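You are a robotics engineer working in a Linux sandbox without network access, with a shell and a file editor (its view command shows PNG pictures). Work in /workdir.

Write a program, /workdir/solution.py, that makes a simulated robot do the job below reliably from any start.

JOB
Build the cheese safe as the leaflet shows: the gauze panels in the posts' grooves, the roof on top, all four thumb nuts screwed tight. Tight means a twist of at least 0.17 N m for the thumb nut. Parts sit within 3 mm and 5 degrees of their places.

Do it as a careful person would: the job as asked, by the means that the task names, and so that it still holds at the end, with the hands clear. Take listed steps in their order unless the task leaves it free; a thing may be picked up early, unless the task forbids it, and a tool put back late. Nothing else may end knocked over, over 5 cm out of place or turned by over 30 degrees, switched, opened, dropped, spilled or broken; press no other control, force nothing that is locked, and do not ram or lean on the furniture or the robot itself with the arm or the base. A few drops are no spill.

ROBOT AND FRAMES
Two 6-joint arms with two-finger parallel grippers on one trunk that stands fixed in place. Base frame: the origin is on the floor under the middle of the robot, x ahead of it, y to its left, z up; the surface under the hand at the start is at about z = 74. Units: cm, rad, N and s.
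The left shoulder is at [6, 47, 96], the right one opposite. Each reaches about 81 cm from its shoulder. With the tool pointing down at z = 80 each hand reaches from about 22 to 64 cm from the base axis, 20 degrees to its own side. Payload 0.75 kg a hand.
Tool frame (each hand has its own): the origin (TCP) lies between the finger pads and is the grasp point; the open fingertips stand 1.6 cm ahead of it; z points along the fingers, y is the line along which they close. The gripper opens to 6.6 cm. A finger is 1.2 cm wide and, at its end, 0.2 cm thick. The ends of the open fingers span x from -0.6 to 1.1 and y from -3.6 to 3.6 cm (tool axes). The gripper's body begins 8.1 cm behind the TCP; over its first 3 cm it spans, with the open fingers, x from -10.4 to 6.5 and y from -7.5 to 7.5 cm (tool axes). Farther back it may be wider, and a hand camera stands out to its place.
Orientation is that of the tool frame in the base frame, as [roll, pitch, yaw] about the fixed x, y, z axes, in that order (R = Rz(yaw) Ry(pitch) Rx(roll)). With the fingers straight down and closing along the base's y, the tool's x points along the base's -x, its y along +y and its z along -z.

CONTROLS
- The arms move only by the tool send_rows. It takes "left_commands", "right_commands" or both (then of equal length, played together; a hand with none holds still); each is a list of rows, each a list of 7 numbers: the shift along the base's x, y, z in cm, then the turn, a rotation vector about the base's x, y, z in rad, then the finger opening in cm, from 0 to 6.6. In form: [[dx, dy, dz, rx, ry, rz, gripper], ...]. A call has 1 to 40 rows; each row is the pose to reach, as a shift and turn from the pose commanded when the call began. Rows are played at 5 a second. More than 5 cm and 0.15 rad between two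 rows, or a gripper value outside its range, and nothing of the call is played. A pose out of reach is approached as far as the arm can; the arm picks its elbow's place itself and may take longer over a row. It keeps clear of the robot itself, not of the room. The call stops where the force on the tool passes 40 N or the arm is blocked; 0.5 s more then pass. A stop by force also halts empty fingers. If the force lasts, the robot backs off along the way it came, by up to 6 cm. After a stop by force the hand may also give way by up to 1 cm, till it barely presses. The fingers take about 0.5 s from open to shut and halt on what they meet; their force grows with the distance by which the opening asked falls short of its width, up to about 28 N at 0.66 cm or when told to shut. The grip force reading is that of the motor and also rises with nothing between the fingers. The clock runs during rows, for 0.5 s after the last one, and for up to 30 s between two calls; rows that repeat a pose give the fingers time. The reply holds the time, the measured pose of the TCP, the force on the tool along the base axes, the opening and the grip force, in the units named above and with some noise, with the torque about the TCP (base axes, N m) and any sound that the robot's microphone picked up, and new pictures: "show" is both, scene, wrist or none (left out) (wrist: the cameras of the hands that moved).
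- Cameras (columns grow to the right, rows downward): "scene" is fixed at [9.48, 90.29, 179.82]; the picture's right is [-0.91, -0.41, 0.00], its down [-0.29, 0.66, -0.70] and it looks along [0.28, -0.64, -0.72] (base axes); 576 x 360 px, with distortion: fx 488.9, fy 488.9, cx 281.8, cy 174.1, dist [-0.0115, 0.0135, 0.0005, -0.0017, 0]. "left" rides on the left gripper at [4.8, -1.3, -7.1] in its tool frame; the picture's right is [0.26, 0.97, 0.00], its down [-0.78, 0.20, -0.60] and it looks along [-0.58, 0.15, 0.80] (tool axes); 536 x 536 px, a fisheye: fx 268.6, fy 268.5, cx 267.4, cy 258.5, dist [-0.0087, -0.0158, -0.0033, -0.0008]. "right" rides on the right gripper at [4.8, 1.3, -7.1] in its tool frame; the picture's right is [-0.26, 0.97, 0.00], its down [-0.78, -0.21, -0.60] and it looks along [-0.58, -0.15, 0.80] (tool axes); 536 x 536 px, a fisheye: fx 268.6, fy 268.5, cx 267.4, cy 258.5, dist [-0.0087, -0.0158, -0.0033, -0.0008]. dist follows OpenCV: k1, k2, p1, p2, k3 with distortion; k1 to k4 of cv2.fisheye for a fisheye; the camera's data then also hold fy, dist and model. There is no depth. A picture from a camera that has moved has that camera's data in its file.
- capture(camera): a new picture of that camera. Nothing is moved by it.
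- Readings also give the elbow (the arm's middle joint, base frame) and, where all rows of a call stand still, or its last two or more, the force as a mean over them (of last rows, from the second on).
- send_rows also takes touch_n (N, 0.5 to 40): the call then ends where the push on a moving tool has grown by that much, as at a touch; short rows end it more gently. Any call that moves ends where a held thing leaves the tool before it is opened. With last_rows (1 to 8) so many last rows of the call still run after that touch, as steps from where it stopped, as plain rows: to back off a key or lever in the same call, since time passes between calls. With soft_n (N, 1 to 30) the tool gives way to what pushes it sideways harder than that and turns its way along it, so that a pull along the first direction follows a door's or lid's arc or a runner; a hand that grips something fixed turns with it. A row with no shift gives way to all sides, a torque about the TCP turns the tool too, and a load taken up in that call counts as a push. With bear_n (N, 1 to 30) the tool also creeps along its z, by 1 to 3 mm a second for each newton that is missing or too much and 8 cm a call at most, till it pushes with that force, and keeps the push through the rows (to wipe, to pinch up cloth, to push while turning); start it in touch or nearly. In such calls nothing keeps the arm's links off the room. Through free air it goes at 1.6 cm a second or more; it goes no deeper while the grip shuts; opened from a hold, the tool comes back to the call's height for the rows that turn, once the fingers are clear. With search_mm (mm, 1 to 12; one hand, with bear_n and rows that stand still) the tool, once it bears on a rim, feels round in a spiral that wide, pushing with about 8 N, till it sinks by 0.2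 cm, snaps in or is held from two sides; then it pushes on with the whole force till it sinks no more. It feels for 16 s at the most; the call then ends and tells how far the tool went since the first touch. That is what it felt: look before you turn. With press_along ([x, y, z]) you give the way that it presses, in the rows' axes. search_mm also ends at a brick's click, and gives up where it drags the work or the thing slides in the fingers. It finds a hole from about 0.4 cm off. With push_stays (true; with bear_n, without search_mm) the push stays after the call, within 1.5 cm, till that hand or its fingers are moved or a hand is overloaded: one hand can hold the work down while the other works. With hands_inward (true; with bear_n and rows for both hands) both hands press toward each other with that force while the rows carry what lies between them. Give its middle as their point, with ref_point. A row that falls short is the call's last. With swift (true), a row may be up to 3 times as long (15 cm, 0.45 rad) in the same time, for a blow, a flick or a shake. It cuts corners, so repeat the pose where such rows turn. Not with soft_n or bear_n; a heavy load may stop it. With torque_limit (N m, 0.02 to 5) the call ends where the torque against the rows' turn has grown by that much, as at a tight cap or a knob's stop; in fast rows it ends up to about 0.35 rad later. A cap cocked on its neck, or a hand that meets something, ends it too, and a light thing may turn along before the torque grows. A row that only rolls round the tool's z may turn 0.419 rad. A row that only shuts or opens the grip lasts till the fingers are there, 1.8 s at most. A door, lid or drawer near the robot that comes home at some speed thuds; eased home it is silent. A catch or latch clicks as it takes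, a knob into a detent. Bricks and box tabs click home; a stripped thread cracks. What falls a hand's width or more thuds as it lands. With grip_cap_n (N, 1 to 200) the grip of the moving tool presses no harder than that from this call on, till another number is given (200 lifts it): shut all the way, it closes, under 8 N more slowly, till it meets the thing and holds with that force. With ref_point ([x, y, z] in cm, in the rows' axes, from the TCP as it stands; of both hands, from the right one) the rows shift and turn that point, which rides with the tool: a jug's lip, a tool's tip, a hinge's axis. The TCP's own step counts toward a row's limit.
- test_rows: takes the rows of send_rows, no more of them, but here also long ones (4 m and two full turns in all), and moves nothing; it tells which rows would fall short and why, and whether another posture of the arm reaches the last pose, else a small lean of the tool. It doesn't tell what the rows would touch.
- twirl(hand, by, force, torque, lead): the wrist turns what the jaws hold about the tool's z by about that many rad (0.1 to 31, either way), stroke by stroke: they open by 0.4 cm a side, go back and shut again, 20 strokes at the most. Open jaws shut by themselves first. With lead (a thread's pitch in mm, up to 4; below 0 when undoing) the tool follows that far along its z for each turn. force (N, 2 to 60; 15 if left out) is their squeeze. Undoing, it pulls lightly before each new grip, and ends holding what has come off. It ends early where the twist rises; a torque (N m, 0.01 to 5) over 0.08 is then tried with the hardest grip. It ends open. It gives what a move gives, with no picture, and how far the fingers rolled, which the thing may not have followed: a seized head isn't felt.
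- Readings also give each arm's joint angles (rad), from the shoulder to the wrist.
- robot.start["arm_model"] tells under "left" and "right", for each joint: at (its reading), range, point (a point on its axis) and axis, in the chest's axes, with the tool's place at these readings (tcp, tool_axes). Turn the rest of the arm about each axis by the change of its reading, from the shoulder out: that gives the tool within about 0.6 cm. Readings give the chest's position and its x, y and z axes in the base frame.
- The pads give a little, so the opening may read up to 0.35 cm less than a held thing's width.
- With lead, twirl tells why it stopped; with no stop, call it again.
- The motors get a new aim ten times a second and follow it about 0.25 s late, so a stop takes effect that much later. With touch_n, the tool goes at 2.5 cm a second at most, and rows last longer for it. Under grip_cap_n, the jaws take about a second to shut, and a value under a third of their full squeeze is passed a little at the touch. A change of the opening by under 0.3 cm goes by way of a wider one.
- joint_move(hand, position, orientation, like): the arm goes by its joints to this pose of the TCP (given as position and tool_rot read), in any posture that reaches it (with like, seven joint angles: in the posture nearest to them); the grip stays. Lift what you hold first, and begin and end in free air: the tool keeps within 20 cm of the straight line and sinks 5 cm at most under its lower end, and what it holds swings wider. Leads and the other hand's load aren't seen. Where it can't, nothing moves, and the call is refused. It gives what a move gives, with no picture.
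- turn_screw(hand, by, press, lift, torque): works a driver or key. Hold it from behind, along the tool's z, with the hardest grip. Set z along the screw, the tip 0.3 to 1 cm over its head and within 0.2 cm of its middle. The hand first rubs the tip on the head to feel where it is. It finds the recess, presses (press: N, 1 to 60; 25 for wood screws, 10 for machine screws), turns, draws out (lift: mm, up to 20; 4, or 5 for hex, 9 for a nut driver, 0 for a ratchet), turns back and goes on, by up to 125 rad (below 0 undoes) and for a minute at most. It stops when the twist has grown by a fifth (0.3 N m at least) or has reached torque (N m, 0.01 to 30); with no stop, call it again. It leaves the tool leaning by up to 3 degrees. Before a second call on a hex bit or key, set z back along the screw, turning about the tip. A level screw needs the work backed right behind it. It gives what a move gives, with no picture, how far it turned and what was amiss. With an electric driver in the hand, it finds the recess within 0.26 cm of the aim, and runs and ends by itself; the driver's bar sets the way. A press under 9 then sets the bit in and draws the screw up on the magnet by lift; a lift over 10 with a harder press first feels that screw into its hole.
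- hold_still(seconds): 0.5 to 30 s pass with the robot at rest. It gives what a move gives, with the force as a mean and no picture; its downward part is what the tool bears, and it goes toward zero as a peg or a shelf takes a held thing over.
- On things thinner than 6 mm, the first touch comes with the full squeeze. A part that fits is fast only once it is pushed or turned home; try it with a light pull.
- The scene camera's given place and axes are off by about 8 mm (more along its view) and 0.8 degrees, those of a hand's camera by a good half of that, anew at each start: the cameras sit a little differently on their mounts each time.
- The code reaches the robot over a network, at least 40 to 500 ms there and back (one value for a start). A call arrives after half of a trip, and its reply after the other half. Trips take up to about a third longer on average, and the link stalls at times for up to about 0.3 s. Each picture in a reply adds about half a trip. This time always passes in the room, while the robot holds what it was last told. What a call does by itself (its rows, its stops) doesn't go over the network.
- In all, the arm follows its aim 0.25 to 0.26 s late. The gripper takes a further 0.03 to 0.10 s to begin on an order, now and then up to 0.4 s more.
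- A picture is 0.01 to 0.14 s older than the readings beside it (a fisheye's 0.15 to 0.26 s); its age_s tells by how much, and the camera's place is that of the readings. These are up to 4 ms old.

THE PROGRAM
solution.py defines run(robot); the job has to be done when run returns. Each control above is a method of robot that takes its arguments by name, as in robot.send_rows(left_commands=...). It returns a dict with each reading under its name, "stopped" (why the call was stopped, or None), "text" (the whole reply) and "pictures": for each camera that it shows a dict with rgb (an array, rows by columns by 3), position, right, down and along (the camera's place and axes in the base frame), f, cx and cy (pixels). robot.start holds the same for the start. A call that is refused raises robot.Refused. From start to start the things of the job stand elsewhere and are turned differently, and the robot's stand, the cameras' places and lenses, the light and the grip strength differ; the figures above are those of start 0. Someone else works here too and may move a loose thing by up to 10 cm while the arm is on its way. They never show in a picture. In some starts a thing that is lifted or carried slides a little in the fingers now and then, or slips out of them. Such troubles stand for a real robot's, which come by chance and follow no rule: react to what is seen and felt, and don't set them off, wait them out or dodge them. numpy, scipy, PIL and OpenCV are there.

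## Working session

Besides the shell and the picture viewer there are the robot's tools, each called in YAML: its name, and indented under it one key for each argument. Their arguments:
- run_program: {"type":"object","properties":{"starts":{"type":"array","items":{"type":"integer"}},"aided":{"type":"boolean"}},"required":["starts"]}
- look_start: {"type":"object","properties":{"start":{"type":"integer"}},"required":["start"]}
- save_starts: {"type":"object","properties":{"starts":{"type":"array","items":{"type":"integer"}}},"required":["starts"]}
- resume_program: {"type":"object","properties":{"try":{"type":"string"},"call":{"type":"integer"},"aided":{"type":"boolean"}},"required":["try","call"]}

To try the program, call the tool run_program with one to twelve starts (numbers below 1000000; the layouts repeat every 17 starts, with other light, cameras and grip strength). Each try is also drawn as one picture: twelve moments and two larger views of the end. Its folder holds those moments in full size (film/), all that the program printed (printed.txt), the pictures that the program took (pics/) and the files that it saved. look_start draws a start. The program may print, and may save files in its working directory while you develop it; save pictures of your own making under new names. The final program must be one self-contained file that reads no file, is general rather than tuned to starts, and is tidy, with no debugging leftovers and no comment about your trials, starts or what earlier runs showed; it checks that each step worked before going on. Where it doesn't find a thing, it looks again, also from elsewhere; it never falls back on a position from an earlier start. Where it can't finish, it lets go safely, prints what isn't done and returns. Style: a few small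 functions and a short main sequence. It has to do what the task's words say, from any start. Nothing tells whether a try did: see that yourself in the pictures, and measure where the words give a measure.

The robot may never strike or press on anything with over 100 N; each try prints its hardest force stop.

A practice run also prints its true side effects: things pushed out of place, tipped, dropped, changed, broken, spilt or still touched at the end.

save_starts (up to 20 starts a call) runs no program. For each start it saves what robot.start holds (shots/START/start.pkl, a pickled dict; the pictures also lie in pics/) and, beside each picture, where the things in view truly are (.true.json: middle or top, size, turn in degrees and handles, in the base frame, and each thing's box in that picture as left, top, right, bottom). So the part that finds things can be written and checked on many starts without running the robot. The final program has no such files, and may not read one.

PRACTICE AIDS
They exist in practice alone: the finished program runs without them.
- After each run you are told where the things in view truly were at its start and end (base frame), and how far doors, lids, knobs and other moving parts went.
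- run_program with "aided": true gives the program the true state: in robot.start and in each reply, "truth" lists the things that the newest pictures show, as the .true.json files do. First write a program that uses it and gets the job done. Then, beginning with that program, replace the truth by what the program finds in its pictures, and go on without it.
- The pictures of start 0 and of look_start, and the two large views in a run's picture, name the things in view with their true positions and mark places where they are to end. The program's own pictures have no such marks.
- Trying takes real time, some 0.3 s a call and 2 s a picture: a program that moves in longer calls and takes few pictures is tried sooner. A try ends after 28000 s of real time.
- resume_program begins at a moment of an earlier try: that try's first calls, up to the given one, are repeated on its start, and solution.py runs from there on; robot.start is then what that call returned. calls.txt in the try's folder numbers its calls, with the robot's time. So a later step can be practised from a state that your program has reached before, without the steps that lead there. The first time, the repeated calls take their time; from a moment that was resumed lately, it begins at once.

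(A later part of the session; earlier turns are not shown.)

```bash
cd /workdir; cat dev/kin.py dev/shapes.py dev/vis.py
```

```text
import cv2
import numpy as np
from scipy.ndimage import maximum_filter1d
from scipy.spatial import ConvexHull
from scipy.spatial.transform import Rotation

# ---------------------------------------------------------------- poses and arm kinematics

PI = np.pi
SIDE = {'left': -1.0, 'right': 1.0}
UPPER_ARM, FOREARM, HAND = np.array([5.955, 0, 30.0]), 30.0, 19.97
LOW = np.array([-3.054, -1.815, 0.035, -3.054, -1.832, -3.054])
HIGH = np.array([3.054, 1.221, 3.106, 3.054, 2.199, 3.054])


def rot_x(a):
    return np.array([[1, 0, 0], [0, np.cos(a), -np.sin(a)], [0, np.sin(a), np.cos(a)]])


def rot_y(a):
    return np.array([[np.cos(a), 0, np.sin(a)], [0, 1, 0], [-np.sin(a), 0, np.cos(a)]])


def rot_z(a):
    return np.array([[np.cos(a), -np.sin(a), 0], [np.sin(a), np.cos(a), 0], [0, 0, 1]])


def pose(p=(0, 0, 0), R=np.eye(3)):
    T = np.eye(4)
    T[:3, :3], T[:3, 3] = R, p
    return T


def inv(T):
    return pose(-T[:3, :3].T @ T[:3, 3], T[:3, :3].T)


def apply(T, points):
    return np.asarray(points, float) @ T[:3, :3].T + T[:3, 3]


def rotvec(R):
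    return Rotation.from_matrix(R).as_rotvec()


def twist(x):
    return pose(x[:3], cv2.Rodrigues(np.array(x[3:], float))[0])


def untwist(T):
    return np.r_[T[:3, 3], rotvec(T[:3, :3])]


def apart(a, b, radius):
    """The distance between two poses, with their turn counted at a radius."""
    return np.linalg.norm(untwist(inv(a) @ b) * np.repeat((1, radius), 3))


def adjoint(T):
    """Carries a small shift and turn from the frame T into its parent's."""
    return np.block([[T[:3, :3], np.cross(T[:3, 3], T[:3, :3].T).T], [np.zeros((3, 3)), T[:3, :3]]])


def raised(T, height):
    return pose((0, 0, height)) @ T


def flat(T):
    return complex(*T[:2, 3])


def heading(T):
    return np.arctan2(T[1, 0], T[0, 0])


def down(yaw, lean=0.0):
    """The tool pointing down, its camera looking toward yaw; lean tips the fingers that way."""
    return rot_z(yaw) @ rot_y(PI - lean)


def shoulder(hand):
    return np.array([6, -47 * SIDE[hand], 96])


def fk(hand, q):
    s = SIDE[hand]
    waist = rot_z(s * q[0])
    forearm = waist @ rot_y(q[1] + q[2])
    R = forearm @ rot_z(s * q[3]) @ rot_y(q[4]) @ rot_z(s * q[5])
    return pose(shoulder(hand) + waist @ rot_y(q[1]) @ UPPER_ARM + forearm[:, 2] * FOREARM + R[:, 2] * HAND, R)


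def ik(hand, T):
    """Elbow-up, wrist-down joint angles for a tool pose; the arm is stretched where it is out of reach."""
    s, wrist = SIDE[hand], T[:3, 3] - HAND * T[:3, 2] - shoulder(hand)
    upper, crook = np.linalg.norm(UPPER_ARM), np.arctan2(UPPER_ARM[0], UPPER_ARM[2])
    bend = np.arccos(np.clip((wrist @ wrist - upper ** 2 - FOREARM ** 2) / (2 * upper * FOREARM), -1, 1))
    waist = np.arctan2(wrist[1], wrist[0])
    lift = np.arctan2(np.hypot(*wrist[:2]), wrist[2]) - np.arctan2(FOREARM * np.sin(bend), upper + FOREARM * np.cos(bend))
    W = (rot_z(waist) @ rot_y(lift + bend)).T @ T[:3, :3]
    return np.array([s * waist, lift - crook, bend + crook, s * np.arctan2(W[1, 2], W[0, 2]),
                     np.arccos(np.clip(W[2, 2], -1, 1)), s * np.arctan2(W[2, 1], -W[2, 0])])


def read_tool(reply, hand):
    return pose(reply[hand + '_position'], Rotation.from_euler('xyz', reply[hand + '_tool_rot']).as_matrix())


# ---------------------------------------------------------------- shapes

TABLE_Z = 74.0
COLOUR = dict(table=(95, 130, 170), wood=(222, 192, 135), pale=(228, 198, 160), post=(205, 170, 125), slate=(82, 92, 112),
              hole=(52, 40, 27), green=(95, 155, 118), gauze=(135, 130, 125), brass=(170, 135, 70), knurl=(75, 65, 40),
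              handle=(125, 85, 70), finger=(28, 28, 30))
PAINT = {name: i for i, name in enumerate(COLOUR)}
RGB = np.array(list(COLOUR.values()), float)
MIRRORS = [PAINT['brass'], PAINT['knurl']]


def solid(points, paint, edges=None):
    """A convex solid: its corners, face planes, edges (all, or those listed by corner) and paint."""
    points = np.array(points, float)
    planes = np.unique(ConvexHull(points).equations.round(6) + 0.0, axis=0)
    on = np.abs(points @ planes[:, :3].T + planes[:, 3]) < 1e-3
    if edges is None:
        edges = np.argwhere(np.triu(on.astype(int) @ on.T >= 2, 1))
    return points, planes, points[np.array(edges, int).reshape(-1, 2)], PAINT[paint]


def box(x, y, z, paint, edges=None):
    x, y, z = (span(0, v) if np.isscalar(v) else v for v in (x, y, z))
    return solid([(a, b, c) for a in x for b in y for c in z], paint, edges)


def ring(x, y, z, width, sides):
    r = width / 2 * (1 + (PI / sides) ** 2 / 3)
    return [(x + r * np.cos(a), y + r * np.sin(a), z) for a in np.arange(sides) * 2 * PI / sides]


def disc(x, y, width, z, paint, sides=12):
    return solid(ring(x, y, z[0], width, sides) + ring(x, y, z[1], width, sides), paint)


def span(middle, size):
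    return middle - size / 2, middle + size / 2


def panel_shape(length):
    stiles = [box(span(s * (length / 2 - 0.7), 1.4), 0.6, (0, 9.7), 'green') for s in (-1, 1)]
    rails = [box(length - 2.8, 0.6, z, 'green') for z in ((0, 1.2), (8.5, 9.7))]
    return stiles + rails + [box(length - 2.8, 0.1, (1.2, 8.5), 'gauze', ())]


def finger_shape(side):
    """The pointed end with the three edges that show, and a block that hides the rest; y counts from the pad."""
    tip = [(-0.18, 0.004, 1.567), (0.818, 0.004, 1.567), (0.818, 0.132, 1.567), (-1.776, 0.439, -3), (1.439, 1.462, -1.5),
           (-1.776, 1.6, -3), (1.439, 0.3, -1.5)]
    rest = [(x, y, z) for x in (-1.5, 1.9) for y, z in ((0.5, -1.5), (2.2, -0.8), (6, -3.5))]
    rest += [(x, y, -6.5) for x in (-3.5, 2.5) for y in (0, 6)] + [(-2.2, 0.3, -3)]
    return [solid(np.multiply(tip, (1, side, 1)), 'finger', ((0, 1), (0, 3), (2, 4))),
            solid(np.multiply(rest, (1, side, 1)), 'finger', ())]


# Origins: the top of the base and of the holders, a post's shoulder, the underside of the other parts.
CORNERS = np.array([(-1, -1), (1, -1), (1, 1), (-1, 1)]) * (8.5, 6.5)
POST_HEIGHT, STUD_HEIGHT, ROOF_THICKNESS, NUT_HEIGHT = 9.8, 1.6, 1.0, 1.2
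BASE = [box(21.4, 17.4, (-2, 0), 'wood'), box(13.6, 9.6, (-0.3, 0.005), 'slate')]
BASE += [box(span(x, 1.68), span(y, 1.68), (-0.3, 0.005), 'hole') for x, y in CORNERS]
POST = [box(x, y, (0, POST_HEIGHT), 'post') for x, y in (((-1.2, 0.6), (-1.2, 0.6)), ((0.36, 1.2), (0.36, 1.2)),
                                                          ((0.6, 1.2), (-1.2, -0.36)), ((-1.2, -0.36), (0.6, 1.2)))]
POST += [box(1.6, 1.6, (-1.3, 0), 'post'), disc(0, 0, 0.6, (POST_HEIGHT, POST_HEIGHT + STUD_HEIGHT), 'brass', 8)]
ROOF = [box(21.4, 17.4, (0, ROOF_THICKNESS), 'wood'), box(6.6, 1.8, (ROOF_THICKNESS, 3.8), 'handle', ())]
ROOF += [disc(x, y, 0.9, (0.4, ROOF_THICKNESS + 0.005), 'hole') for x, y in CORNERS]
NUT = [solid(ring(0, 0, 0, 2.38, 16) + ring(0, 0, 1.07, 2.38, 16) + ring(0, 0, NUT_HEIGHT, 2.18, 16), 'knurl'),
       disc(0, 0, 2.2, (1.1, NUT_HEIGHT + 0.005), 'brass', 16), disc(0, 0, 0.62, (0.6, NUT_HEIGHT + 0.01), 'hole')]
POST_HOLDER, PANEL_HOLDER = [box(22, 5.6, (-2, 0), 'pale')], [box(18.4, 18.4, (-2.2, 0), 'pale')]
POST_SLOTS, PANEL_SLOTS = (-8.25, -2.75, 2.75, 8.25), ((-7.2, 11.7), (-2.4, 15.7), (2.4, 11.7), (7.2, 15.7))


# ---------------------------------------------------------------- what is known: frames with a joint uncertainty

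class Belief:
    """All estimated frames and the covariance of their errors, six numbers each."""

    def __init__(self):
        self.frames, self.cov = [], np.zeros((0, 0))

    def add(self, frame):
        self.frames.append(frame)
        self.cov = np.pad(self.cov, (0, 6))
        return slice(len(self.cov) - 6, len(self.cov))

    def bodies(self):
        return [f for f in self.frames if isinstance(f, Body) and f.root.found]

    def save(self):
        return self.cov.copy(), [(f.state, f.parent, f.found, f.score) for f in self.frames]

    def restore(self, saved):
        self.cov = saved[0].copy()
        for f, values in zip(self.frames, saved[1]):
            f.state, f.parent, f.found, f.score = values

    def keep_best(self, trial, cases, enough):
        """Try each case afresh and keep what the best one leaves, if it scores enough. Gives that score, or 0."""
        saved = kept = self.save()
        best = 0.0
        for case in cases:
            score = trial(*case)
            if score > max(best, enough):
                best, kept = score, self.save()
            self.restore(saved)
        self.restore(kept)
        return best


def sigmas(across, up, tilt, turn):
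    return np.array([across, across, up, tilt, tilt, turn])


class Frame:
    """A pose in a parent frame, or in the room. score: the share of its edge points that fitted the last picture."""

    def __init__(self, belief, state, parent, sigma):
        self.belief, self.state, self.parent, self.cols = belief, state, parent, belief.add(self)
        self.found, self.score = parent is not None, 0.0
        self.doubt(sigma)

    def doubt(self, sigma, keep=1.0, about=np.eye(4)):
        """Add uncertainty about a pose in the frame; with keep under 1 the error is also less tied to what is known."""
        cov, spread = self.belief.cov, adjoint(about) * (sigma + 1e-5)
        cov[self.cols] *= keep
        cov[:, self.cols] *= keep
        cov[self.cols, self.cols] += spread @ spread.T

    def put(self, T, parent, sigma):
        """Start afresh at pose T in the room, riding on parent."""
        self.parent, self.state, self.found = parent, T if parent is None else inv(parent.T) @ T, True
        self.doubt(sigma, keep=0)

    @property
    def T(self):
        return self.state if self.parent is None else self.parent.T @ self.state

    def correct(self, state, error):
        self.state = state @ twist(error)

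    def slopes(self):
        """How the frame shifts and turns about the room's origin with each number of the belief."""
        J = np.zeros((6, len(self.belief.cov))) if self.parent is None else self.parent.slopes()
        J[:, self.cols] = adjoint(self.T)
        return J


class Joints(Frame):
    """The end of an arm: the read angles q and, as state, the offsets by which they are wrong."""

    def __init__(self, belief, hand):
        super().__init__(belief, np.zeros(6), None, np.full(6, 0.05))
        self.hand, self.q = hand, np.zeros(6)

    @property
    def T(self):
        return fk(self.hand, self.q + self.state)

    def correct(self, state, error):
        self.state = state + error

    def slopes(self):
        J, back = np.zeros((6, len(self.belief.cov))), inv(self.T)
        J[:, self.cols] = np.transpose([untwist(fk(self.hand, self.q + self.state + d) @ back) for d in 1e-6 * np.eye(6)]) / 1e-6
        return J


class Body(Frame):
    """A frame with a shape of convex solids."""

    def __init__(self, belief, name, solids, state=np.eye(4), parent=None, sigma=np.zeros(6)):
        super().__init__(belief, state, parent, sigma)
        self.name = name
        self.count = 0  # DEV
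        self.points, self.planes, self.edges = (np.concatenate([s[i] for s in solids]) for i in range(3))
        self.first = np.cumsum([0] + [len(s[1]) for s in solids[:-1]])
        self.part = np.repeat(np.arange(len(solids)), [len(s[1]) for s in solids])
        self.paint = np.array([s[3] for s in solids])

    @property
    def root(self):
        return self.parent.root if isinstance(self.parent, Body) else self

    def family(self):
        """The body and all that rides on it."""
        return [self] + [b for f in self.belief.frames if f.parent is self for b in f.family()]

    def gap(self, points):
        """About how far each point is from the body; below zero inside it."""
        P = apply(inv(self.T), points)
        return np.maximum.reduceat(P @ self.planes[:, :3].T + self.planes[:, 3], self.first, -1).min(-1)

    def hit(self, origin, rays):
        """Which rays come near the body; the distance, paint and surface normal where they meet it."""
        T = self.T
        o, d = apply(inv(T), origin), rays @ T[:3, :3] + 1e-12
        a, b = (self.points.min(0) - o) / d, (self.points.max(0) - o) / d
        near = np.flatnonzero(np.minimum(a, b).max(1).clip(0) <= np.maximum(a, b).min(1))
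        facing = d[near] @ self.planes[:, :3].T
        t = -(self.planes[:, :3] @ o + self.planes[:, 3]) / facing
        front = np.where(facing < 0, t, -np.inf)
        enter = np.maximum.reduceat(front, self.first, 1)
        leave = np.minimum.reduceat(np.where(facing > 0, t, np.inf), self.first, 1)
        enter = np.where((enter <= leave) & (enter > 0), enter, np.inf)
        k = enter.argmin(1)
        face = np.where(self.part == k[:, None], front, -np.inf).argmax(1)
        return near, enter.min(1), self.paint[k], self.planes[face, :3] @ T[:3, :3].T

    def outline(self, eye, step):
        """Points on the body's edges, about step rad apart as seen from eye, and the edges' directions."""
        a, b = apply(self.T, self.edges).transpose(1, 0, 2)
        length = np.linalg.norm(b - a, axis=1)
        n = (length / (step * np.linalg.norm((a + b) / 2 - eye, axis=1).clip(7))).astype(int).clip(1)
        k = np.repeat(np.arange(len(n)), n)
        share = (np.arange(len(k)) - (np.cumsum(n) - n)[k] + 0.7) / (n[k] + 0.4)
        return a[k] + share[:, None] * (b - a)[k], ((b - a) / length[:, None])[k]


# ---------------------------------------------------------------- fitting the shapes' edges to a picture

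def features(rgb):
    """Brightness, warmth and greenness; the last two hardly change with shade."""
    r, g, b = np.moveaxis(np.asarray(rgb, np.float32), -1, 0)
    s = r + g + b + 30
    return np.stack([0.5 * np.log(s), 2 * (r - b) / s, 1.5 * (2 * g - r - b) / s], -1)


def sample(image, uv):
    uv = uv.astype(np.float32)
    return cv2.remap(image, uv[..., 0], uv[..., 1], cv2.INTER_LINEAR, borderMode=cv2.BORDER_REPLICATE)


class View:
    """A fisheye picture and the frame of its camera."""

    def __init__(self, picture, camera):
        self.camera, self.rgb = camera, np.ascontiguousarray(picture['rgb'][..., :3]).astype(np.float32)
        self.features = features(cv2.GaussianBlur(self.rgb, (0, 0), 0.7))
        self.f, self.c = np.array([picture['f'], picture['fy']]), np.array([picture['cx'], picture['cy']])
        self.dist = np.asarray(picture['dist'], float)
        self.drawn = {}  # DEV
        v, u = np.indices(self.rgb.shape[:2])
        self.open = (np.hypot(u - self.c[0], v - self.c[1]) < 0.985 * self.f[0]) & (np.minimum(u, v) > 3) & (u < len(u) - 4) & (v < 470)

    def bend(self, angle):
        return np.polyval(np.r_[self.dist[::-1], 1], np.minimum(angle, 1.45) ** 2)

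    def pixel(self, points):
        P = apply(inv(self.camera.T), points)
        r = np.hypot(P[..., 0], P[..., 1]) + 1e-9
        angle = np.arctan2(r, P[..., 2])
        return P[..., :2] * (angle * self.bend(angle) / r)[..., None] * self.f + self.c

    def ray(self, uv):
        m = (np.asarray(uv, float) - self.c) / self.f
        angle = r = np.hypot(m[..., 0], m[..., 1]) + 1e-9
        for _ in range(5):
            angle = r / self.bend(angle)
        return np.concatenate([m * (np.sin(angle) / r)[..., None], np.cos(angle)[..., None]], -1) @ self.camera.T[:3, :3].T

    def sees(self, uv):
        i = np.clip(np.round(uv).astype(int), 0, len(self.open) - 1)
        return self.open[i[..., 1], i[..., 0]]

    def cast(self, bodies, uv):
        return cast(bodies, self.camera.T[:3, 3], self.ray(uv))


def cast(bodies, eye, rays):
    """Distance, paint and normal of what the rays meet; just under the table where they meet no body."""
    far = (TABLE_Z - eye[2]) / np.minimum(rays[:, 2], -0.02) + 5.0
    paint, normal = np.zeros(len(rays), int), np.tile([0, 0, 1.0], (len(rays), 1))
    for body in bodies:
        i, d, p, n = body.hit(eye, rays)
        m = d < far[i]
        far[i[m]], paint[i[m]], normal[i[m]] = d[m], p[m], n[m]
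    return far, paint, normal


def visible_edges(view, used):
    """Edge points that should show: place, pixel, normal, owner, the change of colour across, and whether it is clean."""
    eye, bodies = view.camera.T[:3, 3], view.camera.belief.bodies()
    parts = [b.outline(eye, 4 / view.f[0]) for b in used]
    P, along = (np.concatenate([p[i] for p in parts]) for i in (0, 1))
    owner = np.repeat(np.arange(len(used)), [len(p[0]) for p in parts])
    uv = view.pixel(P)
    t = view.pixel(P + 0.01 * along) - uv
    size = np.linalg.norm(t, axis=1)
    m = view.sees(uv) & (size > 0.003)
    P, uv, owner, n = P[m], uv[m], owner[m], np.c_[-t[m, 1], t[m, 0]] / size[m, None]
    (d0, p0, n0), (d1, p1, n1) = (view.cast(bodies, uv + s * 0.02 * n) for s in (-1, 1))
    shaped = (np.abs(d0 - d1) > 0.15) | ((n0 * n1).sum(1) < 0.6)
    m = ((p0 != p1) | shaped & (p0 != PAINT['finger'])) & (np.abs(np.minimum(d0, d1) - np.linalg.norm(P - eye, axis=1)) < 0.06)
    P, uv, owner, n, p0, p1, n0, n1 = (a[m] for a in (P, uv, owner, n, p0, p1, n0, n1))
    (_, q0, m0), (_, q1, m1) = (view.cast(bodies, uv + s * 1.8 * n) for s in (-1, 1))
    clean = (q0 == p0) & (q1 == p1) & ((m0 * n0).sum(1) > 0.6) & ((m1 * n1).sum(1) > 0.6)
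    a, b = (features(RGB[p] * (0.66 + 0.34 * k[:, 2:].clip(0, 1))) for p, k in ((q0, m0), (q1, m1)))
    mirrors = np.isin(q0, MIRRORS) | np.isin(q1, MIRRORS)
    return P, uv, n, owner, np.where(mirrors[:, None] & (q0 != q1)[:, None], (0.21, 0, 0), b - a), clean


def edge_strength(view, uv, n, change, reach):
    """For each point, how well an edge of the expected kind fits at each offset along its normal."""
    offsets = np.arange(-reach - 1, reach + 1.1, 0.5)
    at, t = uv[:, None] + offsets[:, None] * n[:, None], np.c_[n[:, 1], -n[:, 0]][:, None]
    f = (sample(view.features, at + t) + sample(view.features, at - t)) / 2
    step, size = f[:, 4:] - f[:, :-4], np.linalg.norm(change, axis=1)[:, None]
    signed, total = (step * (change / (size + 1e-6))[:, None]).sum(2).clip(0), np.linalg.norm(step, axis=2) + 1e-6
    g = np.where(size > 0.22, signed ** 2 / total, total)
    g = np.where(g >= maximum_filter1d(g, 5, axis=1), g, 0) * view.sees(at[:, 2:-2])
    return offsets[2:-2], g * g / (g * g + (0.03 + 0.13 * size) ** 2)


def exact_edge(view, uv, n, offset):
    """The sub-pixel offset of the colour step that lies near the given one."""
    t = np.c_[n[:, 1], -n[:, 0]][:, None]
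    for _ in range(2):
        at = uv[:, None] + (offset[:, None] + np.linspace(-2, 2, 9))[..., None] * n[:, None]
        c = sample(view.rgb, at + t) + sample(view.rgb, at) + sample(view.rgb, at - t)
        d = c[:, -1:] - c[:, :1]
        level = ((c - c[:, :1]) * d).sum(2) / ((d * d).sum(2) + 1e-3)
        offset = offset + np.clip(2.25 - 0.5 * level.sum(1), -0.7, 0.7)
    return offset


def rough_match(J, offsets, strength, worth, moved, reach):
    """Random search for the correction that puts most points on edges."""
    rng = np.random.default_rng(0)
    power, ways = np.linalg.eigh(J.T @ J / len(J))
    power, ways = power[-10:].clip(0), ways[:, -10:]
    spread, x = (power > 0.05) / np.sqrt(1 + 2 * power / reach ** 2), np.zeros(10)
    for width in (reach / 4, reach / 7, reach / 12):
        soft = np.minimum(cv2.GaussianBlur(strength.astype(np.float32), (0, 1), 2 * width, sigmaY=0.01) * 5 * width, 1)
        tries = np.r_[[x], x + rng.normal(size=(700, 10)) * spread * rng.uniform(0.2, 1.2, (700, 1))]
        i = np.clip(np.round((tries @ (J @ ways).T - offsets[0]) * 2).astype(int), 0, len(offsets) - 1)
        x = tries[(soft[np.arange(len(J)), i] @ worth - ((tries + moved @ ways) ** 2).sum(1)).argmax()]
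        spread = spread / 2
    return ways @ x


def fit(view, used, widest=40):
    """Correct the belief till the edges of the used bodies lie on those in the picture; give the share that does."""
    belief = view.camera.belief
    root = np.linalg.cholesky(belief.cov + 1e-12 * np.eye(len(belief.cov)))
    states, moved = [f.state for f in belief.frames], np.zeros(len(root))
    reach = None
    while reach != 3:
        P, uv, n, owner, change, clean = visible_edges(view, used)
        if len(P) < 10:
            return 0.0
        slope = np.stack([((view.pixel(P + 1e-3 * e) - uv) * n).sum(1) / 1e-3 for e in np.eye(3)], 1)
        lever, own = np.c_[slope, np.cross(P, slope)], view.camera.slopes()
        J = np.concatenate([lever[owner == i] @ ((b.slopes() - own) @ root) for i, b in enumerate(used)])
        reach = max(3, round(reach / 2.2)) if reach else int(np.clip(3 + 3.5 * np.sqrt((J * J).sum(1).mean()), 8, widest))
        offsets, strength = edge_strength(view, uv, n, change, reach)
        contrast = np.linalg.norm(change, axis=1)
        x = rough_match(J, offsets, strength, np.clip(contrast / 0.35, 0.2, 1), moved, reach) if reach > 5 else np.zeros(len(root))
        for width in (2.5, 1.5, 1.0) if reach > 3 else (1.2, 0.8):
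            k = (strength * np.exp(-0.5 * ((offsets - (J @ x)[:, None]) / (1.5 * width)) ** 2)).argmax(1)
            found, sure = offsets[k] if reach > 4 else exact_edge(view, uv, n, offsets[k]), strength[np.arange(len(k)), k]
            for _ in range(3):
                miss = found - J @ x
                weight = sure * np.where(clean, 1, 0.15) / (1 + (miss / (0.7 * width)) ** 2) ** 2
                H = J.T * weight @ J + np.eye(len(root))
                x = np.linalg.solve(H, J.T * weight @ found - moved)
        moved = moved + x
        for frame, state in zip(belief.frames, states):
            frame.correct(state, root[frame.cols] @ moved)
    belief.cov = root @ np.linalg.solve(H, root.T)
    good, told = (sure > 0.3) & (np.abs(miss) < 1.0), contrast > 0.15
    for i, body in enumerate(used):
        body.count = (told & (owner == i)).sum()  # DEV
        body.score = good[told & (owner == i)].sum() / max((told & (owner == i)).sum(), 1)
    view.drawn[used[0]] = (uv + (J @ x)[:, None] * n, good, np.sqrt(moved @ moved))  # DEV
    return good[told].sum() / max(told.sum(), 10)
```

```bash
cd /workdir; cat dev/find.py dev/arm.py
```

```text
# ---------------------------------------------------------------- finding things in a picture

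CELL, PATCH = 0.5, 36
ASTRAY, LOOSE = sigmas(0.6, 0.02, 0.001, 0.06), sigmas(4, 0.02, 0.001, 0.2)
GRID = np.stack(np.meshgrid(np.arange(0, 100, CELL), np.arange(-85, 85, CELL), indexing='ij'), -1)
# Where a nut may be, from a stud's tip: on the stud, leaning on it, or beside it.
AT_STUD = [twist((out * np.cos(a), out * np.sin(a), z, -tilt * np.sin(a), tilt * np.cos(a), 0))
           for out, z, tilt, ways in ((0, -0.3, 0, 1), (0.63, -0.21, 0.38, 8), (1.6, -0.6, 0, 12)) for a in np.arange(ways) * 2 * PI / ways]


def could_be(paint, f):
    """Which features fit a paint."""
    _, warm, green = np.moveaxis(f, -1, 0)
    wood = (warm > 0.08) & (green < 0.15)
    return dict(table=(warm < -0.08) & (green < 0.1), slate=(warm < 0.05) & (green < 0.1), wood=wood, post=wood,
                pale=(warm > -0.08) | (green > 0.1), green=green > 0.12, handle=(warm > 0.05) & (green < -0.01))[paint]


def from_above(view, z, hiding):
    """The picture's features on the level z, cell by cell, and where that level shows past the hiding bodies."""
    P = np.dstack([GRID, np.full(GRID.shape[:2], z)])
    uv, eye = view.pixel(P), view.camera.T[:3, 3]
    steep = np.linalg.norm(P - eye, axis=2) < 1.9 * (eye[2] - TABLE_Z) + 5
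    return sample(view.features, uv), view.sees(uv) & steep & (sample(hiding, (uv - 2) / 4) == 0)


def covered(view, bodies, ground='table'):
    """A coarse mask of where, with these bodies, the picture shows another paint than the ground's."""
    uv = np.stack(np.meshgrid(*[np.arange(2.0, len(view.open), 4)] * 2), -1)
    mask = (view.cast(bodies, uv.reshape(-1, 2))[1] != PAINT[ground]).reshape(uv.shape[:2])
    return cv2.dilate(mask.astype(np.uint8), np.ones((3, 3)))


def template(body):
    """A body, its load and the table round it from straight above: for each paint some points and their height."""
    size, eye = body.points.max(0) + 3, body.T[:3, 3] + (0, 0, 1e4)
    points = np.random.default_rng(0).uniform(-1, 1, (2500, 3)) * size * (1, 1, 0)
    far, paint, _ = cast(body.family(), eye, (apply(body.T, points) - eye) / 1e4)
    for name in ('table', 'slate', 'wood', 'post', 'pale', 'green', 'handle'):
        m = (paint == PAINT[name]) & ((name != 'table') | (np.abs(points) > size - 2).any(1))
        if m.sum() > 15:
            yield name, points[m][:80, :2], max(TABLE_Z, eye[2] - np.median(far[m]))


def best_match(view, body, within):
    """The pose on the table, at most that far from the body's, where its paints fit the picture best."""
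    hiding, layers = covered(view, [b for b in body.belief.bodies() if b.root is not body]), []
    for paint, points, z in template(body):
        f, seen = from_above(view, z, hiding)
        fits = could_be(paint, f).astype(np.uint8)
        layers.append((np.pad(np.where(seen, 2 * cv2.dilate(fits, np.ones((3, 3))) + fits, 1), PATCH), points))
    best, near = (0.0, body.T), np.linalg.norm(GRID - body.T[:2, 3], axis=2) < within
    for yaw in np.radians(np.arange(0, 360, 6)):
        score = near.astype(np.float32)
        for value, points in layers:
            cells = np.round(points @ rot_z(yaw)[:2, :2].T / CELL).astype(int) + PATCH
            score *= sum(value[i:i + near.shape[0], j:j + near.shape[1]] for i, j in cells) / np.float32(3 * len(cells))
        k = np.unravel_index(score.argmax(), score.shape)
        if score[k] > best[0]:
            best = score[k], pose(np.r_[GRID[k], body.T[2, 3]], rot_z(yaw))
    return best


def nut_spots(view, z, known):
    """Places on the level z, likeliest first, where a small round patch that is no known body stands out from an even ground."""
    paint = 'table' if z < TABLE_Z + 0.5 else 'wood'
    f, seen = from_above(view, z + 0.8, covered(view, known, paint))
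    if paint == 'wood' and seen.any():
        f[~seen] = np.median(f[seen], 0)
    ground = cv2.medianBlur(np.clip(100 * (f - (3, 0, 0)) + 128, 0, 255).astype(np.uint8), 13) / 100 + (1.72, -1.28, -1.28)
    odd = np.minimum(np.linalg.norm(f - ground, axis=2) / 0.2, 1)
    r = np.hypot(*np.mgrid[-6:7, -6:7]) * CELL
    inside, around = (lambda a, m=m: cv2.filter2D(a.astype(np.float32), -1, m / m.sum()) for m in (r < 1.2, (r > 2.1) & (r < 3.1)))
    score = inside(odd * seen) - 1.5 * around(odd * seen) / (around(seen) + 0.01) + 0.2 * (paint == 'wood')
    score *= could_be(paint, ground) & (around(seen) > 0.4)
    peaks = np.argwhere((score > 0.5) & (score == cv2.dilate(score, np.ones((7, 7)))))
    return [(score[i, j], pose(np.r_[GRID[i, j], z])) for i, j in sorted(peaks, key=lambda k: -score[k[0], k[1]])]


def lock(view, bodies, enough=0.3):
    """Fit the bodies; undo the fit unless enough of their edges agree."""
    return view.camera.belief.keep_best(fit, [(view, bodies)], enough)


def nudge(view, body, T):
    """Take it that the body shows at T: the camera was off if it can have been by so much, else the body is new there."""
    belief, p = body.belief, body.T[:3, 3]
    J = body.slopes() - view.camera.slopes()
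    J = np.r_[(J[:3] + np.cross(J[3:].T, p).T)[:2], J[5:]]
    miss = np.r_[(T[:3, 3] - p)[:2], heading(T @ inv(body.T))]
    pull = np.linalg.solve(J @ belief.cov @ J.T + np.diag([0.5, 0.5, 0.1]) ** 2, miss)
    if body.found and miss @ pull < 12:
        body.doubt(sigmas(0.3, 0, 0, 0.03))
        for frame in belief.frames:
            frame.correct(frame.state, belief.cov[frame.cols] @ J.T @ pull)
    else:
        body.put(T, None, LOOSE)


def search(view, body, within):
    """Find a thing that stands on the table by its paints, then fit it either way round. Gives the fit's score, or 0."""
    def trial(turn, handicap):
        nudge(view, body, T @ pose(R=rot_z(turn)))
        return fit(view, body.family(), 16) - handicap

    likeness, T = best_match(view, body, within)
    if likeness < (0.2 if body.found else 0.5):
        return 0.0
    T = T if np.cos(heading(T @ inv(body.T))) > 0 else T @ pose(R=rot_z(PI))
    return body.belief.keep_best(trial, ((0, 0), (PI, 0.1 if body.found else 0)), 0.45)


def find_nut(view, nut, near, within):
    """Find a nut that lies on the level of a place, at most that far from it. Gives the fit's score, or 0."""
    def trial(T):
        nut.put(T, None, LOOSE * (1, 1, 1, 1, 1, 0))
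        return fit(view, [nut], 8)

    for likeness, T in nut_spots(view, near[2], [b for b in nut.belief.bodies() if b is not nut])[:6]:
        enough = max(1.25 - likeness, 0.5 * (near[2] > TABLE_Z + 0.5))
        if np.linalg.norm(T[:3, 3] - near) < within and nut.belief.keep_best(trial, [(T,)], enough):
            return nut.score
    return 0.0


def find_at_stud(view, nut, stud):
    """Find a nut on a stud, leaning on it or beside it."""
    def trial(T):
        nut.put(stud.T @ T @ pose(R=rot_z(heading(nut.T) - heading(stud.T))), stud.parent, sigmas(0.25, 0.05, 1 - T[2, 2], 0))
        return fit(view, [nut], 8)

    if not nut.belief.keep_best(trial, zip(AT_STUD), 0.5):
        return False
    nut.seat = stud if nut.off(stud) < 0.7 and not nut.leans() else Seat(stud.parent, nut.state)
    return True


def follow(view, body):
    """Fit a thing that may have been moved: where it was, or else near there or all round if that is clearly better."""
    def there():
        return fit(view, body.family())

    def near():
        body.doubt(ASTRAY)
        return there()

    def around():
        return find_nut(view, body, body.T[:3, 3], 14) if body.name == 'nut' else search(view, body, 14)

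    saved = body.belief.save()
    best, state = 0.3, saved
    for attempt, handicap in ((there, 0), (near, 0.15), (around, 0.18)):
        score = attempt() - handicap if best < 0.75 else 0
        if score > best:
            best, state = score, body.belief.save()
        body.belief.restore(saved)
    body.belief.restore(state)
    return state is not saved
# ---------------------------------------------------------------- one arm

MOUNT = dict(left=(4.78, -1.26, -7.03, -0.5441, -0.4185, 1.264), right=(4.83, 1.25, -7.01, -0.4485, -0.5822, 1.7588))
SWAY = sigmas(0.06, 0.06, 0.002, 0.002)
OPEN, REACH, EASY_REACH = 6.6, 59.3, 57.5


class Failure(Exception):
    """A step did not work."""


class Slipped(Failure):
    """The part has left the fingers."""


class Misfit(Failure):
    """The held part does not go into its place."""


def row_length(a, b):
    """The step between two poses, as a share of the longest row."""
    step = untwist(inv(a) @ b)
    return max(np.linalg.norm(step[:3]) / 4.8, np.linalg.norm(step[3:]) / 0.146, 1e-4)


def between(a, b, count):
    return [a @ twist(untwist(inv(a) @ b) * (k + 1) / count) for k in range(count)]


class Arm:
    """Moves the true tool, as calibrated by the pictures, and makes up for the friction in the joints."""

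    def __init__(self, robot, belief, hand):
        self.robot, self.hand, self.opening, self.held, self.stopped = robot, hand, OPEN, None, None
        self.joints = Joints(belief, hand)
        self.tool = Frame(belief, np.eye(4), self.joints, SWAY)
        self.camera = Frame(belief, twist(MOUNT[hand]), self.tool, sigmas(0.4, 0.4, 0.012, 0.012))
        self.fingers = [Body(belief, 'finger', finger_shape(s), parent=self.tool) for s in (-1, 1)]
        self.read(robot.start)
        self.aim, self.samples, self.sighted = self.neutral(), 0, False

    def read(self, reply):
        q = ik(self.hand, read_tool(reply, self.hand))
        keep = np.exp(-np.linalg.norm(q - self.joints.q) / 0.4)
        self.tool.state = twist(keep * untwist(self.tool.state))
        self.tool.doubt(SWAY * np.sqrt(1 - keep ** 2), keep)
        self.joints.q, self.reply, self.gap = q, reply, reply[self.hand + '_finger_gap']
        self.roll = SIDE[self.hand] * q[5]
        for side, finger in zip((-1, 1), self.fingers):
            finger.state = pose((0, side * self.gap / 2, 0))

    def neutral(self):
        """The command that keeps the arm where it is without a push."""
        return fk(self.hand, self.joints.q + np.mean(self.play(self.joints.q), 0))

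    def ease(self):
        self.send(between(self.aim, self.neutral(), 2 + int(row_length(self.aim, self.neutral()))))

    def angles(self, T):
        return ik(self.hand, T @ inv(self.tool.state)) - self.joints.state

    def wrist(self, T):
        return T[:3, 3] - HAND * T[:3, 2] - shoulder(self.hand)

    def strain(self, T):
        """Near zero for an easy pose; over 100 for one past the reach or a joint's end, or too near the robot's stand."""
        stretch = np.linalg.norm(self.wrist(T))
        if stretch > REACH:
            return 100 + stretch
        q = self.angles(T)
        room = min((q - LOW).min(), (HIGH - q).min())
        stand = (T[2, 3] < 86.5) * (19.8 + 3.2 * abs(T[0, 1]) + 7 * T[0, 2] + 0.5 * (85 - T[2, 3]) - T[0, 3])
        return max(0, stretch - 55.5) ** 2 + 6 * max(0, stand) ** 2 + 100 * (room < 0.06) + 10 * max(0, 0.3 - room) + 0.2 * abs(q[5])

    def nearest(self, T, reach=EASY_REACH):
        """The pose, drawn in toward the shoulder as far as the reach demands."""
        w = self.wrist(T)
        share = np.sqrt(max(reach ** 2 - w[2] ** 2, 1)) / np.hypot(*w[:2])
        return pose(np.r_[w[:2], 0] * min(0, share - 1)) @ T

    def play(self, q):
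        """How far each joint's command leads the joint while it falls, and while it rises."""
        radius = np.hypot(*self.wrist(fk(self.hand, q))[:2])
        return 1e-3 * np.array([[-1.8, -4 - 0.85 * radius, -11.5, -1.9, -4, -2.8], [1.8, 4 - 0.2 * radius, 2.2, 1.9, 4, 2.8]])

    def send(self, aims, opening=None, **options):
        openings = np.broadcast_to(self.opening if opening is None else opening, len(aims))
        rows = [[*(T[:3, 3] - self.aim[:3, 3]), *rotvec(T[:3, :3] @ self.aim[:3, :3].T), o] for T, o in zip(aims, openings)]
        self.aim, self.opening = aims[-1], openings[-1]
        self.read(self.robot.send_rows(**{self.hand + '_commands': np.array(rows).tolist()}, **options))
        self.stopped = self.reply['stopped'] or ('out of reach' if 'out of reach' in self.reply['text'] else None)
        if self.stopped:
            self.aim, self.samples = self.neutral(), 0
        if self.held and abs(self.gap - self.held.width) > 0.35:
            part, self.held = self.held, None
            raise Slipped('the %s slipped out of the fingers' % part.name)

    def paced(self, stops, speed):
        """Joint angles, row by row, that pass through the stops and start and end gently."""
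        poses = [fk(self.hand, q) for q in stops]
        mark = np.cumsum([0] + [row_length(a, b) for a, b in zip(poses, poses[1:])])
        count = int(1.25 * mark[-1] / speed) + 4
        pace = np.minimum(np.minimum(np.arange(count), np.arange(count)[::-1]) + 0.5, 3.5)
        return np.transpose([np.interp(np.cumsum(pace) / pace.sum(), mark / mark[-1], column) for column in stops.T])

    def course(self, goals):
        """Commands that lead the joints through the given angles, and the way each joint goes last."""
        q, lead, way, aims = self.joints.q, ik(self.hand, self.aim) - self.joints.q, np.zeros(6), [self.aim]
        for goal in goals:
            moves = np.abs(goal - q) > 3e-4
            way = np.where(moves, np.sign(goal - q), way)
            lead, q = np.where(way == 0, lead, np.where(way < 0, *self.play(goal))), np.where(moves, goal, q)
            aim = fk(self.hand, q + lead)
            aims += between(aims[-1], aim, int(row_length(aims[-1], aim)) + 1)
        return aims[1:], way

    def move(self, *poses, speed=1.0, opening=None, free=True, look=False, halts=False, **options):
        """Go through the poses. free: nothing is touched at the end, so the joints' lead can be taken as usual."""
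        before = self.joints.q
        stops = np.array([before] + [np.clip(self.angles(T), LOW + 0.03, HIGH - 0.03) for T in poses])
        legs = [stops[k:k + 2] for k in range(len(poses))] if halts else [stops]
        aims, way = self.course(np.concatenate([self.paced(leg, speed) for leg in legs]))
        aims += aims[-1:] * (1 + look)
        for first in range(0, len(aims), 40):
            last = first + 40 >= len(aims)
            self.send(aims[first:first + 40], opening, **options, **({'show': 'wrist'} if look and last else {}))
            if self.stopped:
                return False
        q = self.joints.q
        lead, usual = ik(self.hand, self.aim) - q, np.where(way < 0, *self.play(q))
        note('move', self, poses[-1], way, lead, usual)  # DEV
        if free:
            self.samples += 1
            gain = max(1 / self.samples, 0.15) * (way != 0) * (np.abs(q - before) > 3e-3)
            self.aim = fk(self.hand, q + lead + gain * (usual - lead))
        return True

    def line(self, T):
        """Poses on the straight line from the tool to T."""
        return between(self.tool.T, T, 1 + int(2.5 * row_length(self.tool.T, T)))

    def column(self, T, z):
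        """Poses from T up to the level z, as straight up as the reach allows."""
        reach, height = max(EASY_REACH, np.linalg.norm(self.wrist(T))), max(z - T[2, 3], 0)
        return [self.nearest(raised(T, h), reach) for h in np.linspace(0, height, 1 + int(np.ceil(height / 3)))]

    def bearing(self, T):
        """A pose as its place, its yaw from the arm's direction, and its lean."""
        R = rot_z(-self.direction(T[:3, 3])) @ T[:3, :3]
        return np.r_[T[:3, 3], np.arctan2(-R[0, 1], R[1, 1]), -np.arcsin(R[2, 0])]

    def direction(self, point):
        return np.arctan2(*(point - shoulder(self.hand))[1::-1])

    def way(self, T, z):
        """Poses that lead up to the level z, across with the load kept level, and down to T."""
        up, back = self.column(self.tool.T, z), self.column(T, z)
        across = np.linspace(self.bearing(up[-1]), self.bearing(back[-1]), 9)[1:-1]
        return up[1:] + [self.nearest(pose(b[:3], down(self.direction(b[:3]) + b[3], b[4]))) for b in across] + back[::-1]

    def grip(self, opening, **options):
        self.send([self.aim] * 2, opening, **options)

    def view(self):
        """A picture from where the arm rests."""
        if self.hand not in (self.reply.get('pictures') or {}) or self.reply is self.robot.start:
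            self.send([self.aim], show='wrist')
        picture, self.reply = self.reply['pictures'][self.hand], dict(self.reply, pictures=None)
        return View(picture, self.camera)

    def sight(self, view):
        """Tie the camera to the tool by fitting the fingers, from several guesses till they have once fitted well."""
        def trial(shift):
            self.camera.state = pose(shift) @ self.camera.state
            self.camera.doubt(sigmas(0.25, 0.25, 0.005, 0.005))
            self.joints.doubt(np.full(6, 0.005))
            return fit(view, self.fingers)

        score = lock(view, self.fingers)
        if not self.sighted:
            self.sighted = max(score, self.camera.belief.keep_best(trial, zip(0.4 * np.r_[np.eye(3), -np.eye(3)]), score + 0.05)) > 0.92
```

```bash
cd /workdir; cat dev/bench.py; cat dev/t40.py; cat dev/h2.py; cat dry.sh; cat dev/head.txt; cat final.sh build.sh
```

```text
# ---------------------------------------------------------------- the bench and what stands on it

SEATED, SET_DOWN, NUDGED = sigmas(0.08, 0.05, 0.01, 0.015), sigmas(0.12, 0.02, 0.001, 0), sigmas(0.1, 0.003, 0, 0.01)
LOOKOUTS = (((38, 14, 105), -20, 0), ((52, 20, 104), 10, 15), ((38, 42, 104), -100, -5),
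            ((56, 42, 103), -20, 15), ((30, 22, 104), -70, -5), ((42, 2, 103), -45, 25))


def grips(height, yaws, leans, back=0.0, up=0.0):
    return [pose((0, 0, height), down(np.radians(yaw), np.radians(lean))) @ pose((-back, 0, -up)) for yaw in yaws for lean in leans]


# For each kind of part: its grips, its width between the fingers, and in how many turns it looks the same.
HANDLING = dict(post=(grips(8.6, (0, 90, 180, 270), (0, 12, 24, 36), back=0.3), 2.3, 1),
                panel=(grips(9.1, [0], (0, 10, 20)), 0.5, 2),
                roof=(grips(2.9, [0], (0, 10, 20, 30, 40)), 1.8, 2),
                nut=(grips(0.85, [0], [0], up=0.98) + grips(0.85, [0], (15, 30, 40), back=0.3, up=1.1), 2.25, 12))


class Seat:
    """A pose for a part, on a parent body or in the room, and how deep the part goes in there."""

    def __init__(self, parent, state, depth=0.0):
        self.parent, self.state, self.depth = parent, state, depth

    @property
    def T(self):
        return self.parent.T @ self.state if self.parent else self.state


class Part(Body):
    """A body that is handled, and the seat that it is in."""

    def __init__(self, belief, name, solids, seat=Seat(None, pose((0, 0, TABLE_Z)))):
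        super().__init__(belief, name, solids, seat.state, seat.parent, SEATED)
        self.seat, (self.grips, self.width, self.turns) = seat, HANDLING[name]
        self.opening, self.turned = self.width + 1.7, 0.0

    def loosen(self, shift, turn):
        """Allow for the part having slid and turned between the fingers."""
        self.doubt(np.array([shift, 0.02, shift, 0.005, turn, 0.005]), about=inv(self.state))

    def refit(self, view):
        """Find how far the held part has slid down and swung in the fingers."""
        def trial(drop, swing):
            self.state = pose(R=rot_y(swing)) @ inv(self.parent.T) @ raised(self.T, -drop)
            self.loosen(0.25, 0.06)
            return fit(view, [self])

        return self.belief.keep_best(trial, [(drop, swing) for drop in (0, 0.6, 1.2, 1.8) for swing in (-0.12, 0, 0.12)], 0.35)

    def lose(self):
        """Forget where the part is."""
        self.seat = Seat(None, pose(np.r_[self.T[:2, 3], TABLE_Z]))
        self.state, self.parent, self.found = self.seat.state, None, False

    def off(self, seat):
        """How far it is beside the seat."""
        return abs(flat(self.T) - flat(seat.T))

    def leans(self):
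        return self.T[2, 2] < 0.98

    def height(self, seat):
        """How far the highest corner of its foot is from home in the seat."""
        lowest = self.points[:, 2].min()
        return apply(inv(seat.T) @ self.T, self.points[self.points[:, 2] == lowest])[:, 2].max() - lowest


class Bench:
    """The arms, the things on the table, and a map of where the table shows bare."""

    def __init__(self, robot):
        self.belief = belief = Belief()
        self.arms = [Arm(robot, belief, hand) for hand in SIDE]
        self.base = Body(belief, 'base', BASE, pose((0, 0, TABLE_Z + 2)))
        post_holder = Body(belief, 'post holder', POST_HOLDER, pose((0, 0, TABLE_Z + 2), rot_z(-PI / 2)))
        panel_holder = Body(belief, 'panel holder', PANEL_HOLDER, pose((0, 0, TABLE_Z + 2.2), rot_z(-PI / 2)))
        self.posts = [Part(belief, 'post', POST, Seat(post_holder, pose((x, 0, 0)), 1.3)) for x in POST_SLOTS]
        self.panels = [Part(belief, 'panel', panel_shape(n), Seat(panel_holder, pose((0, y, -1.7)), 1.7)) for y, n in PANEL_SLOTS]
        self.roof, self.nuts = Part(belief, 'roof', ROOF), [Part(belief, 'nut', NUT) for _ in range(4)]
        self.large, self.bare = [self.base, panel_holder, self.roof, post_holder], np.zeros(GRID.shape[:2])
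        self.sockets = [Seat(self.base, pose(np.r_[CORNERS[k], 0], rot_z(k * PI / 2)), 1.3) for k in range(4)]
        self.grooves = [Seat(self.base, pose(np.r_[CORNERS[k] + CORNERS[k - 3], 0] / 2, rot_z(k * PI / 2)), POST_HEIGHT) for k in range(4)]
        self.crown = Seat(self.base, pose((0, 0, POST_HEIGHT)), STUD_HEIGHT)
        self.studs = [Seat(self.roof, pose(np.r_[corner, STUD_HEIGHT])) for corner in CORNERS]

    def vacant(self, seats):
        """The seats that hold no part yet, the farthest from the left shoulder first."""
        taken = [b.seat for b in self.belief.frames if isinstance(b, Part)]
        return sorted((s for s in seats if s not in taken), key=lambda s: -np.linalg.norm(s.T[:3, 3] - shoulder('left')))

    def things(self, *but):
        return [b for b in self.belief.bodies() if b.name != 'finger' and b not in but]

    def top(self):
        """The level above all that stands on the table."""
        return max([TABLE_Z + 13.5] + [apply(b.T, b.points)[:, 2].max() for b in self.things() if b.root.parent is None])

    def look(self, arm, wanted=None):
        """Fit what is near to a new picture, and search it for the wanted thing if that is not in its place."""
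        view = arm.view()
        note('before', self, arm)  # DEV
        arm.joints.doubt(np.full(6, 3e-4))
        self.roof.doubt(NUDGED * (self.roof.parent is self.base))
        for body in self.things():
            body.score = 0.0
            body.count = 0  # DEV
        if arm.gap > 0.3:
            arm.sight(view)
        roots = [b for b in self.things() if b.root is b and np.linalg.norm((b.T - arm.tool.T)[:2, 3]) < 3 * b.points.max() + 8]
        needed, shown = wanted and wanted.root, []
        for body in sorted(roots, key=lambda b: (b.name == 'nut', b is not needed)):
            body.doubt(NUDGED / 10)
            if follow(view, body) if body is needed else lock(view, body.family()) or body.parent and body.refit(view):
                shown.append(body)
        if wanted in self.nuts and needed is self.base and (wanted.score < 0.5 or wanted.leans()):
            self.find_on_roof(view, wanted)
        note('view', view, arm, roots, shown)  # DEV
        return view, shown

    def sees(self, arm, body):
        """Whether a new picture shows the thing that the body is part of, and the body itself if it is a nut."""
        return body.root in self.look(arm, body)[1] and (body not in self.nuts or body.score > 0.37)

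    def find_on_roof(self, view, nut):
        """Find a nut at the stud where it was, or anywhere on the roof."""
        studs = [s for s in self.studs if nut.off(s) < 4 and (s is nut.seat or self.vacant([s]))]
        if any(find_at_stud(view, nut, stud) for stud in studs):
            note('say', 'AT STUD', nut.seat in self.studs, nut.leans(), nut.T[:3, 3], nut.score)  # DEV
            return True
        if find_nut(view, nut, apply(self.roof.T, (0, 0, ROOF_THICKNESS)), 14):
            nut.put(nut.T, self.roof, SET_DOWN)
            nut.seat = next((s for s in studs if nut.off(s) < 0.7), Seat(self.roof, nut.state))
            note('say', 'FALLEN', nut.T[:3, 3], nut.score)  # DEV
            return True
        return False

    def missing(self):
        return [b for b in self.large + self.nuts if not b.found]

    def survey(self, least=0):
        """Look round with both hands from at least so many places, and from more as long as something is missing."""
        stops = [(arm, *lookout) for half in (LOOKOUTS[:3], LOOKOUTS[3:]) for arm in self.arms for lookout in half]
        for k, (arm, (x, y, z), yaw, lean) in enumerate(stops):
            if k < least or self.missing():
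                side = -SIDE[arm.hand]
                self.travel(arm, pose((x, side * y, z), down(np.radians(side * yaw), np.radians(lean))), look=True)
                self.scan(arm)

    def scan(self, arm):
        view, shown = self.look(arm)
        for body in self.large:
            if not body.found:
                search(view, body, 200)
            elif body not in shown and not body.parent and not lock(view, body.family(), 0.45):
                search(view, body, 14)
        for nut in self.nuts:
            if not (nut.found or find_nut(view, nut, (40, 0, TABLE_Z), 200) or self.roof.parent and self.find_on_roof(view, nut)):
                break
        f, seen = from_above(view, TABLE_Z, covered(view, self.belief.bodies()))
        self.bare += seen * np.where(could_be('table', f), 1, -1)
        note('view', view, arm, self.large + self.nuts, [b for b in self.large + self.nuts if b.found])  # DEV

    def travel(self, arm, T, **options):
        """Take the hand to T over the top of everything, with the other hand out of the way."""
        for other in self.arms:
            if other is not arm:
                self.park(other)
        hang = -(apply(arm.held.T, arm.held.points) - arm.tool.T[:3, 3])[:, 2].min() if arm.held else 0
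        for _ in range(2):
            if arm.move(*arm.way(T, self.top() + max(hang, 2) + 2.5), **options):
                return
            if arm.stopped != 'out of reach':
                break
        raise Failure('the %s arm was stopped on its way: %s' % (arm.hand, arm.stopped))

    def rise_over(self, arm, place):
        """Take the hand high up, to where its camera has a place in view."""
        lean = np.clip(np.hypot(*(place - shoulder(arm.hand))[:2]) / 50 - 1, 0, 0.5)
        T = pose(np.r_[place[:2], self.top() + 13], arm.tool.T[:3, :3] if arm.held else down(arm.direction(place), lean))
        self.travel(arm, arm.nearest(T), look=True)

    def watch(self, worker, place):
        """The other hand, set to look at a place from its own side."""
        arm = next(other for other in self.arms if other is not worker)
        yaw = arm.direction(place)
        post = pose(np.r_[place[:2] - 21 * rot_z(yaw)[:2, 0], 102], down(yaw, 0.7))
        if np.linalg.norm((arm.tool.T - post)[:3, 3]) > 3:
            arm.move(*arm.way(post, 100), look=True)
        return arm

    def park(self, arm):
        rest = pose((27, -45 * SIDE[arm.hand], 101), down(0))
        if np.linalg.norm((arm.tool.T - rest)[:3, 3]) > 5:
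            arm.move(*arm.way(rest, self.top() + 5))


exec(open('/workdir/dev/h2.py').read()); np.set_printoptions(precision=2,suppress=True)
from multiprocessing import Pool
def one(run):
    out=run[:3]+run[9:]; L=looks(run)
    for h in SIDE:
        l,r=next(x for x in L if x[0]['h']==h); last=[x for x in L if x[0]['h']==h][-1]; fin=setup(*last)[1].camera.state
        b,arm=setup(l,r); v=arm.view(); s0=lock(v,arm.fingers); c0=arm.camera.state
        b,arm=setup(l,r); v=arm.view(); arm.sight(v); s1=np.mean([f.score for f in arm.fingers])
        out+=' %s %.2f'%(h[0],s0)+('>%.2f d%.2f'%(s1,apart(c0,arm.camera.state,0)) if s1>s0+.04 else '')+' e%.2f'%apart(fin,arm.camera.state,0)
    return out
with Pool(2) as p: print(' ;'.join(p.map(one,[d.split('/')[-2] for d in sorted(glob.glob('/workdir/runs/03[56]*/log.pkl'))])))
# replay harness from a dev run's log
exec(open('/workdir/dev/util.py').read())
src=open('/workdir/dev/devhead.py').read(); exec(src[src.index('def all_seats'):])
class Rb:
    def __init__(s,start): s.start=start
def looks(run):
    log=pickle.load(open(f'/workdir/runs/{run}/log.pkl','rb')); last={}; out=[]
    for l in log:
        if l['kind']=='call':
            for h in (l['reply'].get('pictures') or {}): last[h]=l['reply']
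        if l['kind']=='before': out.append((l,last[l['h']]))
    return out
ST=pickle.load(open('/workdir/shots/0/start.pkl','rb'))
def setup(l,r):
    b=Bench(Rb(ST)); load_state(b,l['state'],False); arm=b.arms[l['h']=='right']; p=r['pictures'][l['h']]
    arm.reply=dict(r,pictures={l['h']:dict(p,rgb=cv2.imdecode(p['rgb'],1))}); arm.roll=SIDE[arm.hand]*arm.joints.q[5]
    return b,arm
def true(r,word,near,d=3):
    c=[np.array(x['centre']) for x in r.get('truth') or [] if word in x['name'] and np.hypot(*(np.array(x['centre'])-near)[:2])<d]
    return c[0] if c else np.full(3,np.nan)
cd /workdir; (python3 dev/dry.py 0 1 2 3 4 5 6 7 /workdir/dev/dry9.py > /tmp/d1.txt 2>&1 &  python3 dev/dry.py 8 9 10 11 12 13 14 15 16 /workdir/dev/dry9.py > /tmp/d2.txt 2>&1; wait); cat /tmp/d1.txt /tmp/d2.txt | grep -v "thumb nut is tight\|note(\|Warning" | sed 's/ po[LR].*|/ |/; s/np.float64//'
"""Builds the cheese safe: posts into the base, gauze panels into their grooves, the roof on top, the thumb nuts tight.

All things are found and followed by fitting their shapes to the hand cameras' pictures, which also calibrates the arms.
Lengths are in cm, angles in rad, and poses are 4 x 4 matrices.
"""
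#!/bin/bash
# tidy build of solution.py
cd /workdir/dev; python3 - <<'PY'
import re
text = '\n\n\n'.join(open(f + '.py').read().strip('\n') for f in 'kin shapes vis find arm bench job'.split()) + '\n'
text = ''.join(l for l in text.splitlines(True) if not l.rstrip().endswith('# DEV'))
text = text.replace('def main(robot):', 'def run(robot):')
text = open('head.txt').read() + text
assert 'note(' not in text and 'drawn[' not in text and 'DEV' not in text
open('../solution.py', 'w').write(text)
PY
python3 -m py_compile ../solution.py; wc -l ../solution.py
#!/bin/bash
# ./build.sh [extra files]  -> dev build of solution.py
cd /workdir/dev; for f in kin.py shapes.py vis.py find.py arm.py bench.py job.py devhead.py "$@"; do cat $f; echo; done > ../solution.py; python3 -m py_compile ../solution.py
```

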